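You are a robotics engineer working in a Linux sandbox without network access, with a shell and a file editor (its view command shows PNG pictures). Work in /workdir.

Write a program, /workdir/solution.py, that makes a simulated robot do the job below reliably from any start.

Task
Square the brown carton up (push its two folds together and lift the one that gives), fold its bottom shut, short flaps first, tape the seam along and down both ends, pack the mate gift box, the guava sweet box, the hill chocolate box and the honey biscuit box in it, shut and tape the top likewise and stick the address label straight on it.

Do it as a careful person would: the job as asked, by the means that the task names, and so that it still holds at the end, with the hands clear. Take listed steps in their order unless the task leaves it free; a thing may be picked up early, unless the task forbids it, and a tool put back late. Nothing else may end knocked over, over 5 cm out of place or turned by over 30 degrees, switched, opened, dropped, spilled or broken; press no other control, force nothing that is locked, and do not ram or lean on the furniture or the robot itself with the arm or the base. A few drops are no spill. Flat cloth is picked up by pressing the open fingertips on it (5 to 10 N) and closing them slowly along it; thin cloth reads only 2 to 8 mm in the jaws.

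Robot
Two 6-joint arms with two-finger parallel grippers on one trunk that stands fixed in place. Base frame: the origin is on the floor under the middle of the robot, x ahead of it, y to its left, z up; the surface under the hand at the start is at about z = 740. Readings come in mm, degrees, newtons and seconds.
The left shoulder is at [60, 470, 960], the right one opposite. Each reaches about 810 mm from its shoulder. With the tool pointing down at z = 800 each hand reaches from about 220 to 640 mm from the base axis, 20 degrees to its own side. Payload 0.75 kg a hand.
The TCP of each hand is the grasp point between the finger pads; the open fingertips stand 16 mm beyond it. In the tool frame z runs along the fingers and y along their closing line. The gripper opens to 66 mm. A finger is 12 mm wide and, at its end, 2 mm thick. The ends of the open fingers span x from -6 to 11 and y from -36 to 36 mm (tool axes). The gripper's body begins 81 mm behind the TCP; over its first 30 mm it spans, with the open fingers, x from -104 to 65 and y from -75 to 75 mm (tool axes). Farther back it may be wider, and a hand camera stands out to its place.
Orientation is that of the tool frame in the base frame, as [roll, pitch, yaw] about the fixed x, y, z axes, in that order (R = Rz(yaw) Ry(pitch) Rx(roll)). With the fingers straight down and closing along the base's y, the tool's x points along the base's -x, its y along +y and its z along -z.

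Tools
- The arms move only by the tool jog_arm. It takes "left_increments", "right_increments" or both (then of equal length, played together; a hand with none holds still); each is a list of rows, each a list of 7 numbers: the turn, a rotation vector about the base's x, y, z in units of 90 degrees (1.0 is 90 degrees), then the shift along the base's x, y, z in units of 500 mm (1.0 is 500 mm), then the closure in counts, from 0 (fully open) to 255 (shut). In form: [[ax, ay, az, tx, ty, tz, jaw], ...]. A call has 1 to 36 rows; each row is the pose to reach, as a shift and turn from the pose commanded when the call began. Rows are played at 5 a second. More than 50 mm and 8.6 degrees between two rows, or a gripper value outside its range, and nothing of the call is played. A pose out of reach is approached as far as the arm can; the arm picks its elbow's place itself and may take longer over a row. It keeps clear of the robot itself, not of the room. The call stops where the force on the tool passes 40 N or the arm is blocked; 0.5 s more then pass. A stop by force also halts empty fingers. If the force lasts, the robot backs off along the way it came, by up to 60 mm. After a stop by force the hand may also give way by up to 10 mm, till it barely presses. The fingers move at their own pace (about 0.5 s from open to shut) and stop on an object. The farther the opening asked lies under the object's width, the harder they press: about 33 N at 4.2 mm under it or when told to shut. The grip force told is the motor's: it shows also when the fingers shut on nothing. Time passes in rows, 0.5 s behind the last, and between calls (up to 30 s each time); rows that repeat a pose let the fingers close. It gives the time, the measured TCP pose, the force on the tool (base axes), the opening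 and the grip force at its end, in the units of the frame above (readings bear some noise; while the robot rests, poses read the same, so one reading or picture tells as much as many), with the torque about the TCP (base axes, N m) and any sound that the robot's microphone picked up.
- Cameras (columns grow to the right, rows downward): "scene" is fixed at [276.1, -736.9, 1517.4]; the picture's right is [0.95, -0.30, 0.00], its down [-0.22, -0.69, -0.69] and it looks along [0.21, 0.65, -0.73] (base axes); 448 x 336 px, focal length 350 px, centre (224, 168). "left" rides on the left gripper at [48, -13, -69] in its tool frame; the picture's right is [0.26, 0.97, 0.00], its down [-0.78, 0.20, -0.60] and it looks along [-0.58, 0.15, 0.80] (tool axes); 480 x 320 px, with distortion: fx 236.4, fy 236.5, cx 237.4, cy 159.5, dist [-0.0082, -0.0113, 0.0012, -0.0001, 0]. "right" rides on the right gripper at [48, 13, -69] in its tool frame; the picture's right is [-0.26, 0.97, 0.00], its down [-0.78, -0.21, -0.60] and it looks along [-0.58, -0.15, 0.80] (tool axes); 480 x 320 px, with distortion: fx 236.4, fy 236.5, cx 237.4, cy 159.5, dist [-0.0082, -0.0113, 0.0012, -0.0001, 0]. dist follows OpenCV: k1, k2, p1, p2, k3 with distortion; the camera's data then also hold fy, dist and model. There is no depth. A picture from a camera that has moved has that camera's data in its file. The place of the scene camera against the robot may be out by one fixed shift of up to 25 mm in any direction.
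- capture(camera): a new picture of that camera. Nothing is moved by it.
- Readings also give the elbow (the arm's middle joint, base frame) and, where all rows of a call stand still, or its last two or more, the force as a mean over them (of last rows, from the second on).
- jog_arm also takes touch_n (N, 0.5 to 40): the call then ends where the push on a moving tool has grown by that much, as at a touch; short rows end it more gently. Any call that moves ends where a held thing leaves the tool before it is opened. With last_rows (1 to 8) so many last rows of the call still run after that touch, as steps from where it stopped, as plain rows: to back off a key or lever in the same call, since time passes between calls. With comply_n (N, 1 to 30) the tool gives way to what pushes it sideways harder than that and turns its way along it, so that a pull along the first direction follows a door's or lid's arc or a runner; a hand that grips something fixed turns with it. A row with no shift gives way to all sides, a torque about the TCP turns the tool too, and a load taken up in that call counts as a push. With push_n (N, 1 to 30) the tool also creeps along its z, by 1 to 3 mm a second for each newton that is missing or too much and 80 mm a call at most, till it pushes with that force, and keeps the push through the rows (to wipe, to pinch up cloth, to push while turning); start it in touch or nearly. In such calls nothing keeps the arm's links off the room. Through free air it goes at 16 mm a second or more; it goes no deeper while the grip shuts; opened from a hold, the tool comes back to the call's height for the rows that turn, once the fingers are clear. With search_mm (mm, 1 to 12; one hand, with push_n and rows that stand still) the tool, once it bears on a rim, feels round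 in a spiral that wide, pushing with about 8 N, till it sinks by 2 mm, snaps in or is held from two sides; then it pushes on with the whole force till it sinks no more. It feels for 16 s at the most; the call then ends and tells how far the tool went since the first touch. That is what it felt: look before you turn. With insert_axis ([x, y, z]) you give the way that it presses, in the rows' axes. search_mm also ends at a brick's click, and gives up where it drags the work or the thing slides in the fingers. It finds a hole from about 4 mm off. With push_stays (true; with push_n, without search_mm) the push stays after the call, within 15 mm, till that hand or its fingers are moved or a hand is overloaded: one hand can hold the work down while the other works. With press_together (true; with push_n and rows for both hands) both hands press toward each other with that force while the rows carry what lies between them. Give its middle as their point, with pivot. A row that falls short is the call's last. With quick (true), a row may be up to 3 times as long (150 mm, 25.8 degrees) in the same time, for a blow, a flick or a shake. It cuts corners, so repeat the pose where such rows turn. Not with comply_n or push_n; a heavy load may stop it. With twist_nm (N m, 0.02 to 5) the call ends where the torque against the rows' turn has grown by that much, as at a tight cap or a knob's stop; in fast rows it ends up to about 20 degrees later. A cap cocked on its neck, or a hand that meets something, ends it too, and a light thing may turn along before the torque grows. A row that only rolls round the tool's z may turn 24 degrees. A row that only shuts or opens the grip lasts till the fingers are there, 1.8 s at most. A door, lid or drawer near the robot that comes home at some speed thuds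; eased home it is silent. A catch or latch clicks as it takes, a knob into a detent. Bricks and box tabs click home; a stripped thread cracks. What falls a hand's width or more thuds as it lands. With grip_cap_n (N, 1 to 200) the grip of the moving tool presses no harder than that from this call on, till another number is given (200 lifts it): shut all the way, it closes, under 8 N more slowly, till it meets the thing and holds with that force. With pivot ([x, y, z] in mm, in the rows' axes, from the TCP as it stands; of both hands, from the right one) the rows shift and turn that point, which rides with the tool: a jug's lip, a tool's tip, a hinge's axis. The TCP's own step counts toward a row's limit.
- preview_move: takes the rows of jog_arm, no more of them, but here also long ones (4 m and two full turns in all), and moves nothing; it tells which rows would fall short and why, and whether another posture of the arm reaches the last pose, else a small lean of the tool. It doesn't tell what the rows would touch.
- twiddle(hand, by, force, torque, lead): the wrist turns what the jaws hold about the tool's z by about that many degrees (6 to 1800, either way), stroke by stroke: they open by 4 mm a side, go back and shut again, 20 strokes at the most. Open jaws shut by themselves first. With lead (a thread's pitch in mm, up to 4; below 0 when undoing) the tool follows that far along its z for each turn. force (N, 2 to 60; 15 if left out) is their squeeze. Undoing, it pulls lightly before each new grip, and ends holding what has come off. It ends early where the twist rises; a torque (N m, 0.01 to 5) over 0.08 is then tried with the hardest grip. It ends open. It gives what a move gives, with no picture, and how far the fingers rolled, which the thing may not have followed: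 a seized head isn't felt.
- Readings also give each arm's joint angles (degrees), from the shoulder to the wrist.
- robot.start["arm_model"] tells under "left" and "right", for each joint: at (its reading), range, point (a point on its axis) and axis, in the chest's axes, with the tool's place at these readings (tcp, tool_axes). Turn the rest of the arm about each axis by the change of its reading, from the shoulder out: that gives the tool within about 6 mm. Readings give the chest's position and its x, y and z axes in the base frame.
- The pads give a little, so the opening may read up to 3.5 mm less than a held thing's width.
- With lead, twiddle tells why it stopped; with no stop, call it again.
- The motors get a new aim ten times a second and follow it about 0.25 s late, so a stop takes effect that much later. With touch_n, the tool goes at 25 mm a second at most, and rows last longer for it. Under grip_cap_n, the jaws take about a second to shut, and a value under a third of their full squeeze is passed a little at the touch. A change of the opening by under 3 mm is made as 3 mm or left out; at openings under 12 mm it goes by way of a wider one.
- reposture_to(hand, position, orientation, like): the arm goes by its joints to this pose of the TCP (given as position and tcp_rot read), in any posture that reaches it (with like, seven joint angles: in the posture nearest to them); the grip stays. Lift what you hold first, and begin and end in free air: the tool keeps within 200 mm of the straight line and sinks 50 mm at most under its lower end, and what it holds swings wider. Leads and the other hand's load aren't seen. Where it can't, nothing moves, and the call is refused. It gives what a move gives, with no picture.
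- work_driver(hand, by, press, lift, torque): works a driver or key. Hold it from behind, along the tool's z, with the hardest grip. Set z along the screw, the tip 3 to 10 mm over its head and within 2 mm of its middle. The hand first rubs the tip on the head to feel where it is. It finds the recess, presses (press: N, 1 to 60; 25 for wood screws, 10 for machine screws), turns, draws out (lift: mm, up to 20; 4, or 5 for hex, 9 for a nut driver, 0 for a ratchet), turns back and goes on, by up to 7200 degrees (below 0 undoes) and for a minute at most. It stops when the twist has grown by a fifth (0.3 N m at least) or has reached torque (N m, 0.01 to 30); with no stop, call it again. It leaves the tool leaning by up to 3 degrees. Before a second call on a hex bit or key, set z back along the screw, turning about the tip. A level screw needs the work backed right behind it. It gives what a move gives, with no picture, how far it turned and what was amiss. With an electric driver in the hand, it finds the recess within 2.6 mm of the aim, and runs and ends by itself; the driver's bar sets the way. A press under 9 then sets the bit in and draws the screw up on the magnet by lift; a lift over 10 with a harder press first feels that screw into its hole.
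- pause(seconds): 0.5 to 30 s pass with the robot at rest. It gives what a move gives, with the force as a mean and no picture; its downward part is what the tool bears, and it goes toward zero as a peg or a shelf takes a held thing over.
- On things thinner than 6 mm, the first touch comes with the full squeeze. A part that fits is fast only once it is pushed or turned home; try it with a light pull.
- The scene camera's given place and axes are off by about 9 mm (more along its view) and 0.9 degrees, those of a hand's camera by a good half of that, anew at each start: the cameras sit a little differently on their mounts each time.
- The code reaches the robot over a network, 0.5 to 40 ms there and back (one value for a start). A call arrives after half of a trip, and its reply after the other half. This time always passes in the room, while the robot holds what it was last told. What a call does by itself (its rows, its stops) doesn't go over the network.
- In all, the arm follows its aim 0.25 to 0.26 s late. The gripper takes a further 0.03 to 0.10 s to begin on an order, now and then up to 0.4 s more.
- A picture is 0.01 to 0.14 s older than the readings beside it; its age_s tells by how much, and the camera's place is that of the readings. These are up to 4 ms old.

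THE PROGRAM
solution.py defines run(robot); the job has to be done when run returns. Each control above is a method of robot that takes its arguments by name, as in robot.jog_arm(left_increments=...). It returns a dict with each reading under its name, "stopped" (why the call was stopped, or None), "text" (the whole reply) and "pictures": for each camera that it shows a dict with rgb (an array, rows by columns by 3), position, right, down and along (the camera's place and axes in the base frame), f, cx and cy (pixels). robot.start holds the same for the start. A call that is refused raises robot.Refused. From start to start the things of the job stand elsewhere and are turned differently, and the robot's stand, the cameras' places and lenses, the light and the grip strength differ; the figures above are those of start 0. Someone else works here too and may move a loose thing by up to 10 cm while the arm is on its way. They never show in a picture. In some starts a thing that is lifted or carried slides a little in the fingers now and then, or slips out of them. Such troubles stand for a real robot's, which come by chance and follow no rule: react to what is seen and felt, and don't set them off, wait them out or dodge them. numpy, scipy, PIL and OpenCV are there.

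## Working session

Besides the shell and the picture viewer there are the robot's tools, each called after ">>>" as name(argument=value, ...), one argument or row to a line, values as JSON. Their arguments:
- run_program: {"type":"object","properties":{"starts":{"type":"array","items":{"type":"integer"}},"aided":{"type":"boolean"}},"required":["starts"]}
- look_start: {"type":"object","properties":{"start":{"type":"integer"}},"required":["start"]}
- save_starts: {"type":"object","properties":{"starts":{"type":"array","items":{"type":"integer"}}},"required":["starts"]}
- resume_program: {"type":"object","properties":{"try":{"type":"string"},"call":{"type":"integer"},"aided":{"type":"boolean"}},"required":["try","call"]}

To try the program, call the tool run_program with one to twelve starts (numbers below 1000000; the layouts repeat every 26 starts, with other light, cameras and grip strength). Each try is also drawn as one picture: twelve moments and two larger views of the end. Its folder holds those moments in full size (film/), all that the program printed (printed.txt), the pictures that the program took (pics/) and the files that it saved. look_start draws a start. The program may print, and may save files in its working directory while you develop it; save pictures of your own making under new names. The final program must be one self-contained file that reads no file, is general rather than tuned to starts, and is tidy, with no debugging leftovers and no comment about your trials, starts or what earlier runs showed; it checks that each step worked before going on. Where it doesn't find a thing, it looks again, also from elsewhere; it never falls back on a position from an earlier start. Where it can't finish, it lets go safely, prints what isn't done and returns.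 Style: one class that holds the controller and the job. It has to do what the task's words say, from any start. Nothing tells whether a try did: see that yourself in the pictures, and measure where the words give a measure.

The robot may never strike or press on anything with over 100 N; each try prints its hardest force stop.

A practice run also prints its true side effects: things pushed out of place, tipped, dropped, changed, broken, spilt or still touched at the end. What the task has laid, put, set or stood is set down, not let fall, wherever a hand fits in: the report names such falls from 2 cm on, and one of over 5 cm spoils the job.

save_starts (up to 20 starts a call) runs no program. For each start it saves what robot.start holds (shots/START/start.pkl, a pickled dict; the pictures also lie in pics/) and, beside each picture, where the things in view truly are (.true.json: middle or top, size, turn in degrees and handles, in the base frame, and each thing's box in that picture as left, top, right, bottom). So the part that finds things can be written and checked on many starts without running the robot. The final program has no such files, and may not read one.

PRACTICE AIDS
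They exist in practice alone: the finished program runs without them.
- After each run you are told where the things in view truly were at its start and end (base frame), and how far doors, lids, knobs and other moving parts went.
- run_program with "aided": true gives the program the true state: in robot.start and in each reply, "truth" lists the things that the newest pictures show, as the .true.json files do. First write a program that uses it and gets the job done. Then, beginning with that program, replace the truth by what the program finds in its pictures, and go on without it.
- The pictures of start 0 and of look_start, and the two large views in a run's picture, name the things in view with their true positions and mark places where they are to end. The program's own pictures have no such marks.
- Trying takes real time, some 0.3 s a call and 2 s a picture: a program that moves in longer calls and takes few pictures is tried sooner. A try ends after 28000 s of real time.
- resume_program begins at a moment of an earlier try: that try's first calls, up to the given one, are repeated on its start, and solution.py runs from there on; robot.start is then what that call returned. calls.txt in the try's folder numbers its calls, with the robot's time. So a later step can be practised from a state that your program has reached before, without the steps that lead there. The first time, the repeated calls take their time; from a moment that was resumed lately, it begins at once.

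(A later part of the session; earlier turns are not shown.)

```bash
cd /workdir; cat src/c_see.py src/d_start.py
```

```text
    # Seeing

    def look(self, hand):
        """A picture from a hand's camera, with a mask for each colour."""
        reply = self.robot.capture(camera=hand)
        return self.view_of(hand, reply['pictures'][hand], self.joints(hand), self.read(hand))

    def view_of(self, hand, shot, joints, pose):
        lens = np.array([[shot['f'], 0, shot['cx']], [0, shot.get('fy', shot['f']), shot['cy']], [0, 0, 1]])
        rgb = cv2.undistort(shot['rgb'], lens, vec(*shot.get('dist', [0] * 5))).astype(np.float32)
        view = SimpleNamespace(hand=hand, lens=lens, rgb=rgb, joints=joints, eye=vec(*shot['position']),
                               axes=np.column_stack([shot['right'], shot['down'], shot['along']]))
        fingers = np.zeros(rgb.shape[:2], np.uint8)
        for side in (-1, 1):
            corners = [vec(x * (8 + .325 * d), side * (pose[2] / 2 - 2 + y * (6 + .46 * d)), FINGERTIP + 2 - d)
                       for d in (0, 72) for x in (-1, 1) for y in (0, 1)]
            pixels = self.project(view, corners @ pose[1].T + pose[0], np.zeros(15))
            cv2.fillConvexPoly(fingers, cv2.convexHull(pixels.astype(np.int32)), 1)
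        scene = rgb[..., 1][(fingers == 0) & (rgb.min(2) < 190)]
        smooth = cv2.GaussianBlur(rgb, (0, 0), .7) * np.float32(np.clip(105 / np.median(scene), 1, 2.5))
        light = np.log(smooth + 8)
        tint = light[..., ::2] - light[..., 1:2]
        table = (np.abs(tint - self.table_tint[hand]).max(2) < .13) & (tint.max(2) < -.06) & (smooth[..., 1] > 50)
        if table.mean() > .05:
            self.table_tint[hand] = np.median(tint[table], 0)
        tint = tint - self.table_tint[hand].astype(np.float32)
        nearest = np.argmin([(tint[..., 0] - r) ** 2 + (tint[..., 1] - b) ** 2 for _, r, b in TINTS], 0)
        names = [name for name, _, _ in TINTS]
        nearest[(smooth.max(2) < 13) | (fingers > 0) & (smooth.max(2) < 90)] = names.index('grey')
        masks = {name: (np.array(names) == name)[nearest].astype(np.float32) for name in set(names)}
        masks['white'] = masks['grey'] * (smooth.min(2) > 150)
        masks['hidden'] = cv2.morphologyEx(masks['grey'] - masks['white'], cv2.MORPH_OPEN, np.ones((4, 4)))
        for name, size in ('card', 5), ('white', 7), ('red', 7), ('purple', 7), ('yellow', 7), ('green', 11):
            solid = cv2.medianBlur(masks[name], 3)
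            masks[name] = cv2.morphologyEx(solid, cv2.MORPH_CLOSE, cv2.getStructuringElement(cv2.MORPH_ELLIPSE, (size, size)))
        eye, frame = self.camera(view)
        rays = np.dstack([*np.mgrid[:rgb.shape[0], :rgb.shape[1]][::-1], np.ones(rgb.shape[:2])]) @ (frame @ np.linalg.inv(lens)).T
        floor = (eye[0] - TABLE_EDGE) * rays[..., 2] > (eye[2] - TABLE) * rays[..., 0]
        masks['unclear'] = np.maximum(masks['hidden'], floor)  # the floor has the colour of card
        view.masks = masks
        return view

    def camera(self, view, fault=None):
        """The true place and axes of the camera that took a view."""
        fault = self.fault[view.hand] if fault is None else fault
        read, tool, _ = forward(view.hand, view.joints)
        true, true_tool, _ = forward(view.hand, view.joints + fault[:6])
        eye = true + fault[6:9] + true_tool @ ((view.eye - read) @ tool + fault[9:12])
        return eye, true_tool @ tool.T @ view.axes @ turn(fault[12:])

    def project(self, view, points, fault=None):
        eye, frame = self.camera(view, fault)
        rays = (points - eye) @ frame @ view.lens.T
        return rays[..., :2] / np.maximum(rays[..., 2:], 1)

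    def floor_map(self, views, colour, height):
        """Per cell of the table: 1 where the views show the colour at that height, -1 where another, 0 if hidden."""
        votes, weights = 0, 1e-3
        for view in views:
            pixels = self.project(view, self.cells + Z * height)
            rays = self.cells + Z * height - view.eye
            seen = sample(1 - view.masks['hidden'] * (.7 if colour == 'white' else 1), pixels)
            seen = seen * (rays[..., 2] ** 2 / (rays ** 2).sum(2)) ** 2
            votes, weights = votes + seen * (2 * sample(view.masks[colour], pixels) - 1), weights + seen
        return (votes / (weights + .05)).astype(np.float32)

    def scan(self, views, colour, height, size, yaws, allowed=True):
        """Where a level rectangle of a colour fits best, as (x, y, yaw) and a score up to 1."""
        chart, best = self.floor_map(views, colour, height), (None, -1)
        half = int(np.hypot(*size) / 2 / CELL) + 6
        grid = np.stack(np.mgrid[-half:half + 1, -half:half + 1], -1) * CELL
        for yaw in yaws:
            out = (np.abs(grid @ turn(Z * yaw)[:2, :2]) - vec(*size) / 2).max(2)
            inner, rim = out < 0, (out > 3) & (out < 22)
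            score = cv2.filter2D(chart, -1, (.6 * inner / inner.sum() - .4 * rim / rim.sum()).astype(np.float32),
                                 borderType=cv2.BORDER_CONSTANT) * allowed
            if score.max() > best[1]:
                best = vec(*self.cells[np.unravel_index(score.argmax(), score.shape)][:2], yaw), score.max()
        return best

    def cover(self, views, shape, guess, strides):
        """Shifts a model of card until its silhouettes cover the card in the views."""
        charts = [cv2.resize((2 * v.masks['card'] - 1) * (1 - v.masks['unclear']), None, fx=.25, fy=.25, interpolation=cv2.INTER_AREA)
                  for v in views]

        def score(values):
            total = 0
            for view, chart in zip(views, charts):
                silhouette = np.zeros(chart.shape, np.uint8)
                for corners in np.clip(self.project(view, shape(values)) * 2, -8000, 8000).astype(np.int32):
                    cv2.fillConvexPoly(silhouette, corners, 1, shift=3)
                total += (chart * silhouette).sum()
            return total

        best = vec(*guess)
        for scale, stride in itertools.product((4, 4, 4, 2, 2, 1, 1), np.diag(strides)[np.nonzero(strides)]):
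            best = max((best, best + stride * scale, best - stride * scale), key=score)
        return best

    def edges(self, view, colour, quads, reach):
        """Seeks the colour's edge across the model's outline: which points, their normals and where it was found."""
        face, edge, share, normal = outline(self.project(view, quads), view.rgb.shape)
        if not len(face):
            return None
        start = self.project(view, quads[face, edge] * (1 - share[:, None]) + quads[face, (edge + 1) % 4] * share[:, None])
        steps = np.arange(-reach - 4, reach + 4.1, .5)
        lines = start[:, None] + steps[:, None] * normal[:, None]
        total = np.cumsum(sample(view.masks[colour], lines), 1)
        fall, where = (2 * total[:, 8:-8] - total[:, :-16] - total[:, 16:]) / 8, steps[8:-8] + .25
        best = np.argmax(fall - .25 * np.abs(where) / reach, 1)
        shades = sample(view.rgb, lines)
        slope = np.linalg.norm(shades[:, 2:] - shades[:, :-2], axis=2) ** 3 * (np.abs(steps[1:-1] - where[best, None]) < 1.8)
        found = start + normal * (slope @ steps[1:-1] / (slope.sum(1) + 1e-9))[:, None]
        shown = 1 - view.masks['unclear' if colour == 'card' else 'hidden'] * (colour != 'white')
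        good = (fall.max(1) > .55) & (sample(shown, (found + 4 * normal)[None])[0] > .5)
        open_view = sample(shown, (start + 4 * normal)[None])[0] > .5
        return SimpleNamespace(view=view, face=face[good], edge=edge[good], share=share[good, None],
                               normal=normal[good], found=found[good], expected=(open_view | good).sum())

    def fit(self, views, model, guess, spread, reaches=(14, 8, 4, 3), calibrate=False, play=2):
        """Fits a model, which gives (colour, quads) pairs, to the outlines in the views.

        With `calibrate` the arms' faults are fitted along with it. Returns the values, their
        uncertainty, and the share of the outline in view that agrees within `play` pixels."""
        n = len(guess)
        prior, spread = vec(*guess), vec(*spread)
        values = prior.copy()
        if calibrate:
            prior, spread = np.r_[prior, np.zeros(30)], np.r_[spread, FAULT_SPREAD, FAULT_SPREAD]
            values = np.r_[values, self.fault[LEFT], self.fault[RIGHT]]

        def faults(v):
            return dict(zip(HANDS, v[n:].reshape(2, -1))) if calibrate else self.fault

        def misses(v):
            parts, fault, out = model(v[:n]), faults(v), []
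            for k, m in marks:
                quads = parts[k][1]
                points = quads[m.face, m.edge] * (1 - m.share) + quads[m.face, (m.edge + 1) % 4] * m.share
                out.append(((self.project(m.view, points, fault[m.view.hand]) - m.found) * m.normal).sum(1))
            return np.concatenate(out)

        for reach in reaches:
            marks = [(k, self.edges(view, colour, quads, reach))
                     for view in views for k, (colour, quads) in enumerate(model(values[:n]))]
            marks = [(k, m) for k, m in marks if m]
            if sum(len(m.face) for _, m in marks) < 8:
                return values[:n], spread[:n], 0
            miss = left = misses(values)
            slope = np.array([misses(values + step) - miss for step in np.eye(len(values)) * .02]).T / .02
            for scale in (reach, reach / 2, reach / 4, reach / 4):
                weighted = slope.T / (1 + (left / scale) ** 2) / EDGE_NOISE ** 2
                information = weighted @ slope + np.diag(spread ** -2.0)
                step = -np.linalg.solve(information, weighted @ miss + (values - prior) / spread ** 2)
                left = miss + slope @ step
            values = values + step
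            self.fault = faults(values)
        agree = (np.abs(left) < play).sum() / sum(m.expected for _, m in marks)
        return values[:n], np.sqrt(np.diag(np.linalg.inv(information)))[:n], agree

    # Finding the things

    def survey(self):
        """Finds everything on the table, and learns from these pictures how the arms' readings err."""
        stations = {LEFT: [((290, 260, 1200), (430, 130), 0), ((300, 90, 1120), (400, -110), 60),
                           ((440, 200, 1110), (430, -20), -55), ((330, 330, 1130), (430, 260), -20),
                           ((340, 290, 1130), (270, 250), 0)],
                    RIGHT: [((290, -340, 1220), (430, -270), 0), ((400, -480, 1130), (410, -300), 55),
                            ((330, -190, 1130), (410, -230), -60), ((370, -540, 1130), (460, -520), 10),
                            ((360, -520, 1130), (290, -540), 10)]}
        views = []
        for station in zip(*stations.values()):
            self.travel({h: [watching(h, vec(*eye), vec(*target, TABLE), roll)]
                         for h, (eye, target, roll) in zip(HANDS, station)})
            views += [self.look(h) for h in HANDS]
        self.study(views)

    def study(self, views):
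        x, y = self.cells[..., 0], self.cells[..., 1]
        place, score = self.scan(views[1::2], 'card', 10, (410, 270), range(-135, -44, 5), x > 220)
        if score < .3:
            raise RuntimeError('the flat carton is not to be seen')
        guess = place - 205 * heading(place[2])
        self.flat, _, agree = self.fit(views, lambda v: [('card', flat_shape(*v))], guess, (50, 50, 10),
                                       (32, 20, 12, 6, 4), calibrate=True)
        if agree < .5:
            raise RuntimeError('the flat carton does not look as it should')
        table = cv2.morphologyEx((self.floor_map(views, 'table', 0) > .3).astype(np.uint8), cv2.MORPH_OPEN, np.ones((7, 7)))
        self.tabletop = cv2.fillConvexPoly(np.zeros_like(table), cv2.convexHull(cv2.findNonZero(table)), 1) > 0
        found = {name: self.seek_box(name, views, y > place[1]) for name in BOXES}
        found = {name: box for name, box in found.items() if box is not None}

        def model(v):
            return [('card', flat_shape(*v[:3]))] + [(BOXES[name][0], faces(*block((*w[:2], TABLE), w[2], BOXES[name][1])))
                                                     for name, w in zip(found, v[3:].reshape(-1, 3))]

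        guess = np.r_[self.flat, np.ravel([(*box.foot[:2], box.yaw) for box in found.values()])]
        values = self.fit(views, model, guess, (50, 50, 10) * (len(found) + 1), (6, 4, 3), calibrate=True)[0]
        self.flat = values[:3]
        for name, w in zip(found, values[3:].reshape(-1, 3)):
            self.note_box(name, SimpleNamespace(foot=vec(*w[:2], TABLE), yaw=w[2], size=BOXES[name][1]))
        self.seek_label(views)
        self.seek_gun(views, y < place[1])
        self.floor = self.floor_map(views, 'table', 0) > 0
        for box in found.values():
            self.floor |= np.hypot(x - box.foot[0], y - box.foot[1]) < 75
        self.floor &= self.tabletop
        self.keep_free = self.body(LEFT, self.at_folds(*self.flat_spot(-90))[LEFT])
        self.goal = {h: self.corrected(h, self.aim[h], 1) for h in HANDS}

    def seek_box(self, name, views, region=True, expected=None):
        """Looks for a box on the table: where it is expected, else anywhere, lying flat or on its side."""
        colour, (length, width, height) = BOXES[name]
        best = None, .62
        tries = [(expected.size, 0, (*expected.foot[:2], expected.yaw))] if expected else []
        for size, handicap, place in tries + [((length, width, height), 0, None), ((length, height, width), .12, None)]:
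            if place is None:
                place, score = self.scan(views, colour, size[2], size[:2], range(0, 180, 10), self.tabletop & region)
                if score < .4:
                    continue
            values, doubt, agree = self.fit(views, lambda v: [(colour, faces(*block(v[:3], v[3], size)))],
                                            (*place[:2], TABLE, place[2]), (20, 20, 1.5, 10), play=3)
            if agree - handicap > best[1] and doubt[:2].max() < 6:
                best = SimpleNamespace(foot=vec(*values[:2], TABLE), yaw=values[3], size=size), agree - handicap
            if best[1] > .8:
                break
        return best[0]

    def note_box(self, name, box):
        self.boxes[name], self.obstacles[name] = box, block(box.foot, box.yaw, box.size)

    def see_boxes(self, views):
        """Notes the boxes that have been moved since they were last seen."""
        for name in set(self.boxes) - set(self.packed):
            box = self.seek_box(name, views, self.cells[..., 1] > -200, self.boxes[name])
            if box and norm(box.foot - self.boxes[name].foot) > 12:
                self.note_box(name, box)

    def seek_label(self, views):
        """Looks for the label on its feeder; its yaw points from its free end into the feeder."""
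        place, score = self.scan(views, 'white', LABEL_HEIGHT, LABEL, range(-60, 61, 6),
                                 self.tabletop & (self.cells[..., 1] > self.flat[1] - 60))
        if score < .4:
            return False
        self.label = self.fit(views, lambda v: [('white', faces(*block((*v[:2], TABLE), v[2], (*LABEL, LABEL_HEIGHT)))[:1])],
                              place, (20, 20, 10), (8, 4, 3))[0]
        self.note_label()
        return True

    def note_label(self):
        foot, yaw = vec(*self.label[:2], TABLE), self.label[2]
        self.obstacles['feeder'] = block(foot + 26 * heading(yaw), yaw, (122, 120, LABEL_HEIGHT + 1))
        self.obstacles['label'] = block(foot + (LABEL_HEIGHT - 4) * Z, yaw, (*LABEL, 8))

    def seek_gun(self, views, region=True):
        """Looks for the tape gun on the table, by the red of its handle and hub."""
        handle, score = self.scan(views, 'red', 42, (116, 24), range(-90, 90, 6), self.tabletop & region)
        if score < .35:
            return False
        chart = self.floor_map(views, 'red', 56) * self.tabletop

        def hub_seen(place):
            hub = place + turn(Z * place[2]) @ HUB
            return chart[np.linalg.norm(self.cells[..., :2] - hub[:2], axis=2) < 34].sum()

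        guess = max((vec(*handle[:2], yaw) + turn(Z * yaw) @ vec(93, 17, 0) for yaw in (handle[2], handle[2] + 180)), key=hub_seen)
        values, _, agree = self.fit(views, lambda v: [('red', gun_shape(vec(*v[:2], TABLE + 29), turn(Z * v[2])))],
                                    guess, (25, 25, 10), (16, 8, 4, 3))
        if agree < .55:
            return False
        self.gun = values
        self.obstacles['gun'] = block((*values[:2], TABLE), values[2], (307, 125, 58))
        return True

    def search(self, hand, what, seek, near):
        """Looks from further and further places round `near` until seek(views) succeeds."""
        views = []
        for offset in (0, 0), (0, 160), (0, -160), (130, 0), (-130, -60), (-130, 120):
            target = vec(*(near[:2] + offset), TABLE)
            toward = unit((SHOULDER[hand] - target) * (1, 1, 0))
            poses = [watching(hand, target + toward * back + Z * 400, target) for back in range(40, 400, 40)]
            poses = [p for p in poses if leeway(hand, p) > 5]
            if poses:
                self.repose(hand, poses[0], False)
                views.append(self.look(hand))
                if seek(views):
                    return
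        raise RuntimeError(f'the {what} is not to be seen')

    # The boxes

    def box_grip(self, box, end, lean, offset=0, tilt=0):
        """The open jaws astride a box, with the camera toward one of its ends."""
        way = heading(box.yaw) * end
        height = max(box.size[2] - 18, 6 + OPEN / 2 * sin(abs(tilt)))
        return tips_at(box.foot + way * offset + Z * height, turn(way * tilt) @ leaning(way, (way, lean)), OPEN)

    def free_grip(self, hand, blocks, *grip, tilts=(0, 9, -9, 17, -17)):
        """Such a grip that the hand can reach, tilted sideways as little as it must be; else None."""
        for tilt in tilts:
            pose = self.box_grip(*grip, tilt)
            if (all(leeway(hand, p) > 3 for p in (pose, backed(pose, 50), raised(pose)))
                    and all(clearance(self.body(hand, p), blocks) > 4 for p in (pose, backed(pose, 50)))):
                return pose
        return None

    def packing_ends(self, name, box):
        """The ends of a box with which the left hand can take it as it must for packing."""
        blocks = self.blocks(name, 'table', 'carton') + [block((*PACK_SPOT[:2], TABLE), PACK_SPOT[2], (200, 265, 195))]
        return [end for end in (1, -1) if self.free_grip(LEFT, blocks, box, end, *STACKS[name][1:])]

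    def well_placed(self, name, box):
        shape = block(box.foot, box.yaw, box.size)
        return (faces(*shape)[..., 1].min() > max(105, self.flat[1] + 60) and clearance(self.keep_free, [shape]) > 14
                and bool(self.packing_ends(name, box)))

    def parking_plan(self, name, hand, suits, span):
        """A grip on a box, a free spot in a span of y that suits it, and the pose there."""
        box, blocks = self.boxes[name], self.blocks(name, 'table')
        grips = [(end, lean) for lean in (0, 15, -15, 28, -25, 38) for end in (1, -1)
                 if self.free_grip(hand, blocks, box, end, lean, 0)][:3]
        rim = np.array([(a, b, 0) for a in np.linspace(-.5, .5, 5) for b in (-.5, 0, .5)]) * box.size
        floor = cv2.erode(self.floor.astype(np.uint8), np.ones((7, 7)))
        spots = sorted(itertools.product(range(240, 640, 15), range(*span, 15), range(0, 180, 15)),
                       key=lambda s: s[1] + .5 * abs(s[0] - 340) + .4 * abs(s[2] - 90))
        for gap, (x, y, yaw) in itertools.product((34, 24), spots if grips else ()):
            points = rim @ turn(Z * yaw).T + (x, y, TABLE + 10)
            cells = np.round((points - self.cells[0, 0])[:, :2] / CELL).astype(int)
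            if (norm(vec(x, y, 0) - SHOULDER[hand] * (1, 1, 0)) > 720 or clearance(points, blocks) < gap
                    or not floor[tuple(np.minimum(cells, np.array(floor.shape) - 1).T)].all()):
                continue
            spot = SimpleNamespace(foot=vec(x, y, TABLE), yaw=yaw, size=box.size)
            for (end, lean), way in itertools.product(grips, (1, -1)) if suits(spot) else ():
                if place := self.free_grip(hand, blocks, spot, way, lean, 0, tilts=[0] if hand == LEFT else (0, 12, -12)):
                    return end, lean, spot, shifted(place, 0, 0)
        return None

    def find_box(self, name, hand=LEFT):
        def seek(views):
            box = self.seek_box(name, views, self.cells[..., 1] > -330)
            if box:
                self.note_box(name, box)
            return box

        self.search(hand, name, seek, self.boxes[name].foot if name in self.boxes else vec(400, 150, TABLE))

    def take_box(self, hand, name, end, lean, offset=0):
        """Looks closely at a box and grips it. Returns False if it has to be planned anew."""
        box, blocks = self.boxes[name], self.blocks(name, 'table')
        grip = self.free_grip(hand, blocks, box, end, lean, offset) or self.box_grip(box, end, lean, offset)
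        stations = [shifted(backed(grip, back), grip[1][:, 0] * aside + up * Z) for back, aside, up in ((105, 22, 0), (75, 0, 0), (40, 0, 45))]
        self.travel({hand: [max(stations, key=lambda p: min(leeway(hand, p), clearance(self.body(hand, p), blocks) - 5, 3))]})
        seen = self.seek_box(name, [self.look(hand)], np.linalg.norm(self.cells - box.foot, axis=2) < 150, box)
        if not seen:
            self.find_box(name, hand)
            return False
        seen.yaw = box.yaw + wrap(seen.yaw - box.yaw, 180)
        self.note_box(name, seen)
        if norm(seen.foot - box.foot) > 14 or abs(seen.yaw - box.yaw) > 10 or seen.size != box.size:
            return False
        twist = turn(Z * (seen.yaw - box.yaw))
        grip = seen.foot + twist @ (grip[0] - box.foot), twist @ grip[1], OPEN
        self.go(hand, backed(grip, 36))
        self.settle([hand])
        self.go(hand, grip, step=15)
        if self.lag(hand) @ grip[1][:, 2] < 9:
            self.grip([hand], 0, grip_cap_n=14)
            if self.holds(hand, box.size[1]):
                upright = self.box_grip(seen, end, lean, offset)
                corners = faces(*self.obstacles.pop(name)).reshape(-1, 3)
                self.load[hand] = (corners - upright[0]) @ upright[1]
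                return True
        self.go(hand, grip, backed(grip, 70), step=20, grip_cap_n=200)
        return False

    def carried(self, hand, name, stop):
        """Whether the box is still in the hand; if not, it is looked for where it fell."""
        if not stop and self.holds(hand, self.boxes[name].size[1]):
            return True
        self.load[hand] = np.zeros((0, 3))
        self.boxes[name].foot = vec(*self.tips(hand)[:2], TABLE)
        self.go(hand, backed(self.goal[hand], 40, OPEN), grip_cap_n=200)
        self.find_box(name, hand)
        return False

    def put_box(self, hand):
        self.grip([hand], OPEN, grip_cap_n=200)
        self.load[hand] = np.zeros((0, 3))

    def park(self, name, relay):
        """Tries to move a box out of the carton's way or, as a relay, to where the left hand reaches it well.

        Returns False if there is no way to."""
        def handy(spot):
            return any(self.free_grip(LEFT, self.blocks(name, 'table'), spot, end, 0, 0) for end in (1, -1))

        hand = RIGHT if relay else LEFT
        plan = (self.parking_plan(name, hand, handy, (-90, 200)) if relay else
                self.parking_plan(name, hand, lambda spot: self.well_placed(name, spot), (150, 460)))
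        if not plan:
            return False
        end, lean, spot, place = plan
        other = LEFT if relay else RIGHT
        if relay or self.goal[RIGHT][0][1] > -250:
            self.travel({other: [shifted(self.resting(other), -SIDE[other] * 120 * Y)]})
        if self.take_box(hand, name, end, lean):
            stop = self.travel({hand: [raised(self.goal[hand]), raised(place)]}, step=55, swing=14, hold=0)
            if self.carried(hand, name, stop) and self.carried(hand, name, self.go(hand, shifted(place, -2 * Z), step=20)):
                self.put_box(hand)
                self.go(hand, backed(place, 60, OPEN))
                self.note_box(name, spot)
        return True

    def make_room(self):
        """Moves the boxes that lie where the carton will be worked on; returns whether there were any to move."""
        for name in BOXES:
            if name not in self.boxes:
                self.find_box(name)
        for moves in range(14):
            astray = sorted((n for n in BOXES if not self.well_placed(n, self.boxes[n])), key=lambda n: -self.boxes[n].foot[1])
            if not any(self.park(name, relay) for relay in (False, True) for name in astray):
                break
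        if min(box.foot[1] for box in self.boxes.values()) < 120:
            raise RuntimeError('a box is in the way and cannot be moved')
        return moves > 0
```

```bash
cd /workdir; cat src/e_open.py src/f_flaps.py
```

```text
    # Opening the carton

    def overview(self):
        self.travel({h: [self.resting(h)] for h in HANDS})
        views = [self.look(h) for h in HANDS]
        self.see_boxes(views[:1])
        return views

    def find_card(self, views, shape, guesses, strides, spread):
        """Fits a model of the carton; looks again from higher up if the views do not bear it out."""
        for rise in (0, 50, 95):
            if rise:
                self.travel({h: [shifted(self.resting(h), vec(-.3, -SIDE[h] * .5, 1) * rise)] for h in HANDS})
                views = [self.look(h) for h in HANDS]
            best = None, .5
            for guess, share in itertools.product(guesses, (1, 0)):
                start = self.cover(views, lambda v: shape(*v), guess, np.multiply(strides, share))
                values, _, agree = self.fit(views, lambda v: [('card', shape(*v))], start, spread, (10, 6, 4) if share else (24, 14, 8, 4))
                best = max(best, (values, agree), key=lambda fit: fit[1])
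                if agree > .7:
                    break
            if best[0] is not None:
                return best[0]
        raise RuntimeError('the carton is not to be seen as it should be')

    def see_flat(self, views):
        self.flat = self.find_card(views, flat_shape, [(*self.flat, 0)], (8, 8, 2, 0), (30, 30, 10, 10))[:3]

    def see_tube(self, views, guesses):
        self.tube = self.find_card(views, tube_shape, guesses, (8, 8, 2, 4), (30, 30, 10, 20))
        corners = tube_shape(*self.tube).reshape(-1, 3)
        self.obstacles['carton'] = block((*corners.mean(0)[:2], TABLE), self.tube[2],
                                         (np.ptp(corners @ heading(self.tube[2])), 275, np.ptp(corners[:, 2])))

    def at_fold(self, hand, point, yaw, opening=OPEN, lean=15):
        """A hand that leans away from the flat carton, with its lower fingertip at a point."""
        out = heading(yaw) * SIDE[hand]
        return tips_at(point, leaning(-heading(yaw + 90), (out, lean)), opening, -SIDE[hand])

    def at_folds(self, x, y, yaw, heights=(TABLE, TABLE)):
        """Both hands with a fingertip just outside a fold."""
        return {LEFT: self.at_fold(LEFT, vec(x, y, heights[0]) - 16 * heading(yaw), yaw, 0, 38),
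                RIGHT: self.at_fold(RIGHT, vec(x, y, heights[1]) + 424 * heading(yaw), yaw)}

    def flat_cost(self, x, y, yaw):
        """How ill a place of the flat carton suits the work on it."""
        fold, u, w = vec(x, y, TABLE + 5), heading(yaw), heading(yaw + 90)
        rim = np.array([fold + u * a + w * b + Z * max(z, -a) for a in range(-75, 421, 25) for b in range(-138, 139, 46) for z in (0, 70)])
        blocks = self.blocks('table', 'carton', *BOXES)
        gaps = [clearance(rim, blocks) - 14] + [clearance(self.body(*hand), blocks) - 8 for hand in self.at_folds(x, y, yaw).items()]
        gaps += [x - 355, 435 - x, y + 112, 3 * (8 - abs(yaw + 90))]
        return (abs(x - 395) + abs(y + 10) + abs(yaw + 90)) / 10 - 4 * sum(min(0, gap) for gap in gaps)

    def flat_spot(self, yaw):
        return vec(*min(itertools.product(range(360, 500, 7), range(-105, 56, 10), [yaw]), key=lambda s: self.flat_cost(*s)))

    def on_flat(self, hand, place, distance, lean):
        """Shut fingers on the flat carton, at a distance from its left fold, leaning toward their shoulder."""
        point = vec(*place[:2], TABLE + 12) + heading(place[2]) * distance
        return tips_at(point, leaning(-X, (unit((SHOULDER[hand] - point) * (1, 1, 0)), lean)), 0)

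    def drag_flat(self, holds, spot):
        self.travel({LEFT: [self.resting(LEFT)]} | {h: [shifted(self.on_flat(h, self.flat, *holds[h]), 70 * Z)] for h in holds})
        self.move({h: [pressing(h, shifted(self.on_flat(h, self.flat, *holds[h]), -2 * Z), -8 * Z)] for h in holds}, step=20, hold=1)
        touch, push = {h: (self.tips(h)[2] - TABLE - 12) * Z for h in holds}, 3 * unit((spot - self.flat) * (1, 1, 0)) - 13 * Z
        self.move({h: [pressing(h, shifted(self.on_flat(h, self.flat + (spot - self.flat) * k, *holds[h]), touch[h]), push)
                       for k in (0, .35, .7, 1.04)] for h in holds}, step=18, swing=4, hold=1)
        self.move({h: [shifted(self.pose(h), 50 * Z, 0)] for h in holds})
        self.flat = spot

    def place_flat(self):
        """Brings the flat carton to where both hands reach its folds freely; only two hands can turn it."""
        for attempt in range(8):
            self.see_flat(self.overview())
            spot = self.flat_spot(-90)
            lean = next((a for a in range(10, 45, 3) if all(leeway(LEFT, shifted(self.on_flat(LEFT, place, 45, a), up * Z)) > 3
                                                            for place in (self.flat, spot) for up in (0, 70))), None)
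            spot = spot if lean else self.flat_spot(self.flat[2])
            in_place = (self.flat_cost(*self.flat) < self.flat_cost(*spot) + 12 + 6 * attempt
                        or norm((spot - self.flat) * (1, 1, 3)) < 14 + 4 * attempt)
            self.keep_free = self.body(LEFT, self.at_folds(*(self.flat if in_place else spot))[LEFT])
            if self.make_room():
                continue
            if in_place:
                return
            self.drag_flat({LEFT: (45, lean), RIGHT: (320, 10)} if lean else {RIGHT: (205, 0)}, spot)

    def pinch_folds(self):
        """Sets a fingertip of each hand against a fold. Returns the right one's place, or None if that fails."""
        def poses(*heights):
            return {h: [self.at_folds(*self.flat, z)[h] for z in heights] for h in HANDS}

        self.travel(poses((TABLE + 75,) * 2))
        before = self.flat
        self.see_flat([self.look(h) for h in HANDS])
        if abs((self.flat - before)[:2] @ heading(before[2])[:2]) > 11 or norm(self.flat - before) > 35:
            return None
        self.move(poses((TABLE + 22,) * 2, (TABLE - 4,) * 2), step=20, hold=1)
        heights = [self.tips(hand, -SIDE[hand])[2] + lift for hand, lift in ((LEFT, -4), (RIGHT, 3.5))]
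        if max(heights) < TABLE + 20:
            self.move(poses(heights))
            self.settle([RIGHT], 1.5, 3)
            for push in (44, 10, 8, 8):
                self.go(RIGHT, shifted(self.goal[RIGHT], -push * heading(self.flat[2])), step=10)
                if self.lag(RIGHT) @ -heading(self.flat[2]) > 15:
                    return self.tips(RIGHT, -1)
        self.move({h: [shifted(self.pose(h), 70 * Z)] for h in HANDS})
        return None

    def swing_wall(self, foot, *arc, **options):
        """Leads the right fingertip round the carton's right foot, through (angle, radius, push, press, lean)."""
        u = heading(self.flat[2])
        return self.go(RIGHT, *(self.at_fold(RIGHT, foot + radius * (u * cos(angle) + Z * sin(angle)) - push * u - press * Z,
                                             self.flat[2], OPEN, lean) for angle, radius, push, press, lean in arc), **options)

    def raise_fold(self, fold):
        """Lifts the right fold, pushes till it gives and takes the walls upright. Returns the right foot, or None."""
        u, stop = heading(self.flat[2]), self.tips(LEFT)
        foot = fold - 170 * u - 2 * Z
        self.swing_wall(foot, (1, 170, 20, 0, 15), (14, 170, 22, 0, 15), (28, 170, 16, 0, 15), step=10)
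        for push in (30, 41, 50, 57, 64, 70):
            stopped = self.swing_wall(foot, (28, 170, push, 0, 15), step=6, hold=1)
            if norm(self.tips(RIGHT, -1) - self.tips(LEFT)) < norm(fold - stop) - 7:
                self.swing_wall(foot, *((a, 166, 10, 0, 15) for a in (34, 44, 55, 66, 76)), step=14)
                foot = foot + ((self.tips(LEFT) - stop) @ u) * u
                if norm(self.lag(RIGHT)) < 30 and not self.swing_wall(foot, (84, 162, 8, 0, 17), (92, 157, 10, 0, 18), step=10):
                    return foot
                break
            if stopped:
                break
        self.swing_wall(foot, (28, 185, 0, 0, 15), (2, 200, 0, 0, 15), (2, 215, 0, -80, 15), step=20)
        self.go(LEFT, shifted(self.goal[LEFT], 70 * Z - 30 * u))
        return None

    def square_up(self):
        """Pushes the two folds together, lifts the right one, and takes the walls well past upright, as they spring back."""
        for _ in range(6):
            self.place_flat()
            fold = self.pinch_folds()
            foot = None if fold is None else self.raise_fold(fold)
            if foot is None:
                continue
            yaw = self.flat[2]
            u = heading(yaw)
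            press = np.clip(4 + self.lag(RIGHT)[2], -10, 6)
            self.go(RIGHT, shifted(self.goal[RIGHT], -(press + 9) * Z))
            self.go(LEFT, shifted(self.goal[LEFT], 60 * Z - 45 * u), shifted(self.goal[LEFT], 190 * Z - 150 * u), step=40)
            self.swing_wall(foot, *((a, 174 - 20 / sin(a), (150 - a) / 6, press + (140 - a) / 9, 18) for a in (100, 110, 119, 127, 135, 135)), step=15)
            self.obstacles['carton'] = block((*(foot - 90 * u)[:2], TABLE), yaw, (320, 275, 172))
            self.swing_wall(foot, *((a, 174 - 20 / sin(a), -4, press, 18) for a in (122, 108, 94, 82)), (68, 180, 0, 0, 18), (65, 260, 0, 0, 20), step=20)
            self.see_tube(self.overview(), [(*(foot - 2 * HALF_LENGTH * u)[:2], yaw, angle) for angle in (70, 35, 3)])
            if self.tube[3] > 55:
                return
            del self.obstacles['carton']
            if self.tube[3] > 12:
                break
            self.flat = self.tube[:3]
        raise RuntimeError('the carton does not open')

    def hanging(self, hinge, yaw, tip, opening=0):
        """The right hand on the long flap by which the opened carton is tipped upright."""
        axis, side, out = (turn(Z * yaw) @ turn(Y * tip)).T
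        way = axis * cos(20) + side * sin(20)
        return hinge - 64 * axis - 10 * side, axes(way, np.cross(way, out)), opening

    def stand_up(self):
        """Takes the opened carton by its upper bottom flap and stands it bottom up."""
        for _ in range(3):
            x, y, yaw, angle = self.tube
            u, yaw = heading(yaw), yaw + 90
            wall = 2 * HALF_WIDTH * (u * cos(angle) + Z * sin(angle))
            hinge = vec(x, y, TABLE + 3) + HALF_LENGTH * u + wall - WALL / 2 * heading(yaw)
            self.travel({RIGHT: [backed(self.hanging(hinge + up * Z, yaw, 12, OPEN), 52) for up in (110, -12)]}, step=60)
            self.go(RIGHT, self.hanging(hinge - 6 * Z, yaw, 7, OPEN), step=20)
            self.go(RIGHT, self.hanging(hinge - 2 * Z, yaw, 4), hold=4)
            if self.holds(RIGHT, 4, 2.2):
                break
            self.go(RIGHT, *(backed(self.hanging(hinge + up * Z, yaw, 12, OPEN), 52) for up in (-12, 110)))
            self.see_tube(self.overview(), [self.tube])
        else:
            raise RuntimeError('the flap is not to be gripped')
        to_middle = HALF_WIDTH * vec(-sin(angle), cos(angle), 0)
        start, end = vec(440, -135, 990) + to_middle, vec(*BOTTOM_SPOT[:2], 975)
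        way = [self.hanging(vec(x, hinge[1] + (-135 - hinge[1]) * tip / 90, z), yaw * (1 - tip / 90), tip)
               for x, z, tip in ((hinge[0] - 5, 960, 10), (365, 1000, 35), (400, 1000, 65), (440, 990, 90))]
        for share in np.linspace(.125, 1, 8):
            yaw = (BOTTOM_SPOT[2] - 180) * share
            way.append(self.hanging(start + (end - start) * share - turn(Z * yaw) @ to_middle, yaw, 90))
        self.go(RIGHT, *way, shifted(way[-1], -30 * Z), step=24, swing=7.5, hold=3)
        self.settle([RIGHT], tries=1)
        self.go(RIGHT, shifted(way[-1], -51 * Z), step=8, hold=1)
        self.grip([RIGHT], 40)
        self.go(RIGHT, backed(self.goal[RIGHT], 70))
        self.note_carton(TABLE + 2 * FLAP + WALL - 86, (*BOTTOM_SPOT, angle - 90, 0, 0, 0, 0))
        self.see_carton(self.overview())

    # The flaps

    def note_carton(self, rim, values):
        """`values` are those of carton_shape: place, shear and the flaps' angles."""
        self.carton = SimpleNamespace(rim=rim, place=vec(*values[:3]), shear=values[3], flaps=vec(*values[4:]))
        size = 2 * HALF_WIDTH + 6, 2 * HALF_LENGTH + 6 + 2 * HALF_WIDTH * abs(sin(values[3])), rim - TABLE + FLAP * cos(min(values[4:]))
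        self.obstacles['carton'] = block((*values[:2], TABLE), values[2], size)

    def see_carton(self, views, flaps=None):
        """Finds the standing carton, with its flaps near the given angles, or as they were."""
        c = self.carton
        self.note_carton(c.rim, self.find_card(views, lambda *v: carton_shape(c.rim, *v), [(*c.place, c.shear, *(flaps or c.flaps))],
                                               (8, 8, 2, 0, 0, 0, 0, 0), (30, 30, 10, 8, 8, 8, 8, 8)))

    def frame(self, place=None):
        """The middle of the carton's rim, and its axes along and across."""
        x, y, yaw = self.carton.place if place is None else place
        return vec(x, y, self.carton.rim), heading(yaw + 90), heading(yaw)

    def on_flap(self, hinge, out, angle, radius, tool, opening):
        """The outer fingertip on a flap that is folded in by an angle."""
        point = hinge + radius * (Z * cos(angle) - out * sin(angle)) + 2 * (out * cos(angle) + Z * sin(angle))
        return tips_at(point, tool, opening, np.sign(tool[:, 1] @ out))

    def on_short_flap(self, hand, angle, opening, place=None, shear=0, lean=17, radius=None):
        """The left hand works the near short flap and the right hand the far one."""
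        middle, along, across = self.frame(place)
        end, across = -SIDE[hand], turn(Z * shear) @ across
        out = end * np.cross(Z, across)
        tool = leaning(end * across, (end * across, lean - min(angle, 84) / 12), (out, min(angle / 2, 45)))
        hinge = middle + end * HALF_LENGTH * along - 4 * Z - 12 * across
        return self.on_flap(hinge, out, angle, radius or 66 - min(angle, 100) / 10, tool, opening)

    def fold_short_flaps(self, spot):
        """Squares the carton by its short flaps and folds them in; the hands stay on them."""
        for _ in range(3):
            c = self.carton
            pinch = {h: next(p for p in (self.on_short_flap(h, 0, 4, None, c.shear, lean) for lean in range(17, 42, 3))
                             if leeway(h, backed(p, 45)) > 3) for h in HANDS}
            self.travel({h: [backed(pinch[h], 48, OPEN)] for h in HANDS})
            self.move({h: [shifted(pinch[h], 0, OPEN)] for h in HANDS}, step=20)
            self.grip(HANDS, 0)
            if all(self.holds(h, 4, 2.2) for h in HANDS):
                break
            self.move({h: [shifted(pinch[h], 0, OPEN), backed(pinch[h], 48, OPEN)] for h in HANDS})
            self.see_carton(self.overview())
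        else:
            raise RuntimeError('the short flaps are not to be gripped')
        self.move({h: [shifted(self.on_short_flap(h, 0, 4, c.place + (spot - c.place) * k, c.shear + (2 - c.shear) * k), 0, 0)
                       for k in (.25, .5, .75, 1)] for h in HANDS}, step=15, swing=4, hold=1)
        self.note_carton(c.rim, (*spot, 0, 0, 0, 0, 0))
        wipe = (8, 12), (16, 18), (24, 24), (34, 30), (46, 36), (60, 40), (75, 36), (90, 28), (100, 20)
        if not self.follow({h: [self.on_short_flap(h, *w) for w in wipe] for h in HANDS}):
            raise RuntimeError('the short flaps do not fold')

    def wedged(self, distance, up, lean, opening):
        """The right hand over the seam, by its far fingertip."""
        middle, along, across = self.frame()
        tool = leaning(-across, (-across, 13), (-along, lean))
        return tips_at(middle + distance * along + up * Z, tool, opening, np.sign(tool[:, 1] @ -along))

    def on_long_flap(self, hand, *way):
        """The side of the shut fingers on a long flap's edge, through (angle, press).

        A push on the flap's face would slide the carton. The left hand works the back flap."""
        middle, along, across = self.frame()
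        out, (distance, slant), poses = -SIDE[hand] * across, {LEFT: (95, 27), RIGHT: (-10, 0)}[hand], []
        for angle, press in way:
            tool = leaning(out, (out, np.interp(angle, (20, 90), (83, 55))), (along, slant))
            edge = middle + distance * along + (HALF_WIDTH + 1 - FLAP * sin(angle)) * out + FLAP * cos(angle) * Z
            poses.append((edge - press * Z - tool @ vec(12, 0, 1), tool, 0))
        return poses

    def trap_short_flaps(self):
        """Holds both short flaps down with the outsides of the right fingers until the back flap lies over them."""
        self.drop_lead(*HANDS)
        wedge = (-62, -14, 38, 20), (-48, -16, 26, 24), (-34, -21, 16, 40), (-28, -27, 7, OPEN)
        self.move({LEFT: [self.on_short_flap(LEFT, 104, 0, radius=r) for r in (50, 46, 46, 46)],
                   RIGHT: [self.wedged(*a) for a in wedge]}, step=12)
        self.settle([RIGHT], tries=1)
        self.go(LEFT, shifted(self.on_short_flap(LEFT, 80, 0, radius=46), 40 * Z + 25 * self.frame()[1]),
                *self.on_long_flap(LEFT, (50, -75), (0, -22)), swing=8)
        self.go(LEFT, *self.on_long_flap(LEFT, (0, 22), (15, 22), (30, 20), (45, 17), (57, 15)), step=10)
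        self.go(RIGHT, self.wedged(-20, -27, 3, 40), self.wedged(-10, 70, 0, 20), *self.on_long_flap(RIGHT, (45, -70), (0, -22)), swing=8)

    def fold_long_flaps(self):
        """Creases each long flap flat; they spring half way back, and keep the short ones down."""
        self.trap_short_flaps()
        down, up = ((70, 14), (82, 14), (92, 18), (92, 18)), ((72, 0), (52, -8), (45, -45))
        self.move({LEFT: self.on_long_flap(LEFT, *down, *up),
                   RIGHT: self.on_long_flap(RIGHT, (0, -10), (0, 5), (0, 22), (10, 22), (20, 22), (30, 20), (45, 17))}, step=12)
        self.go(RIGHT, *self.on_long_flap(RIGHT, (57, 15), *down, *up), step=12)
        self.note_carton(self.carton.rim, (*self.carton.place, 0, 88, 88, 50, 50))
        self.see_carton(self.overview())
        if self.carton.flaps[2:].min() < 30:
            raise RuntimeError('the long flaps do not fold')
```

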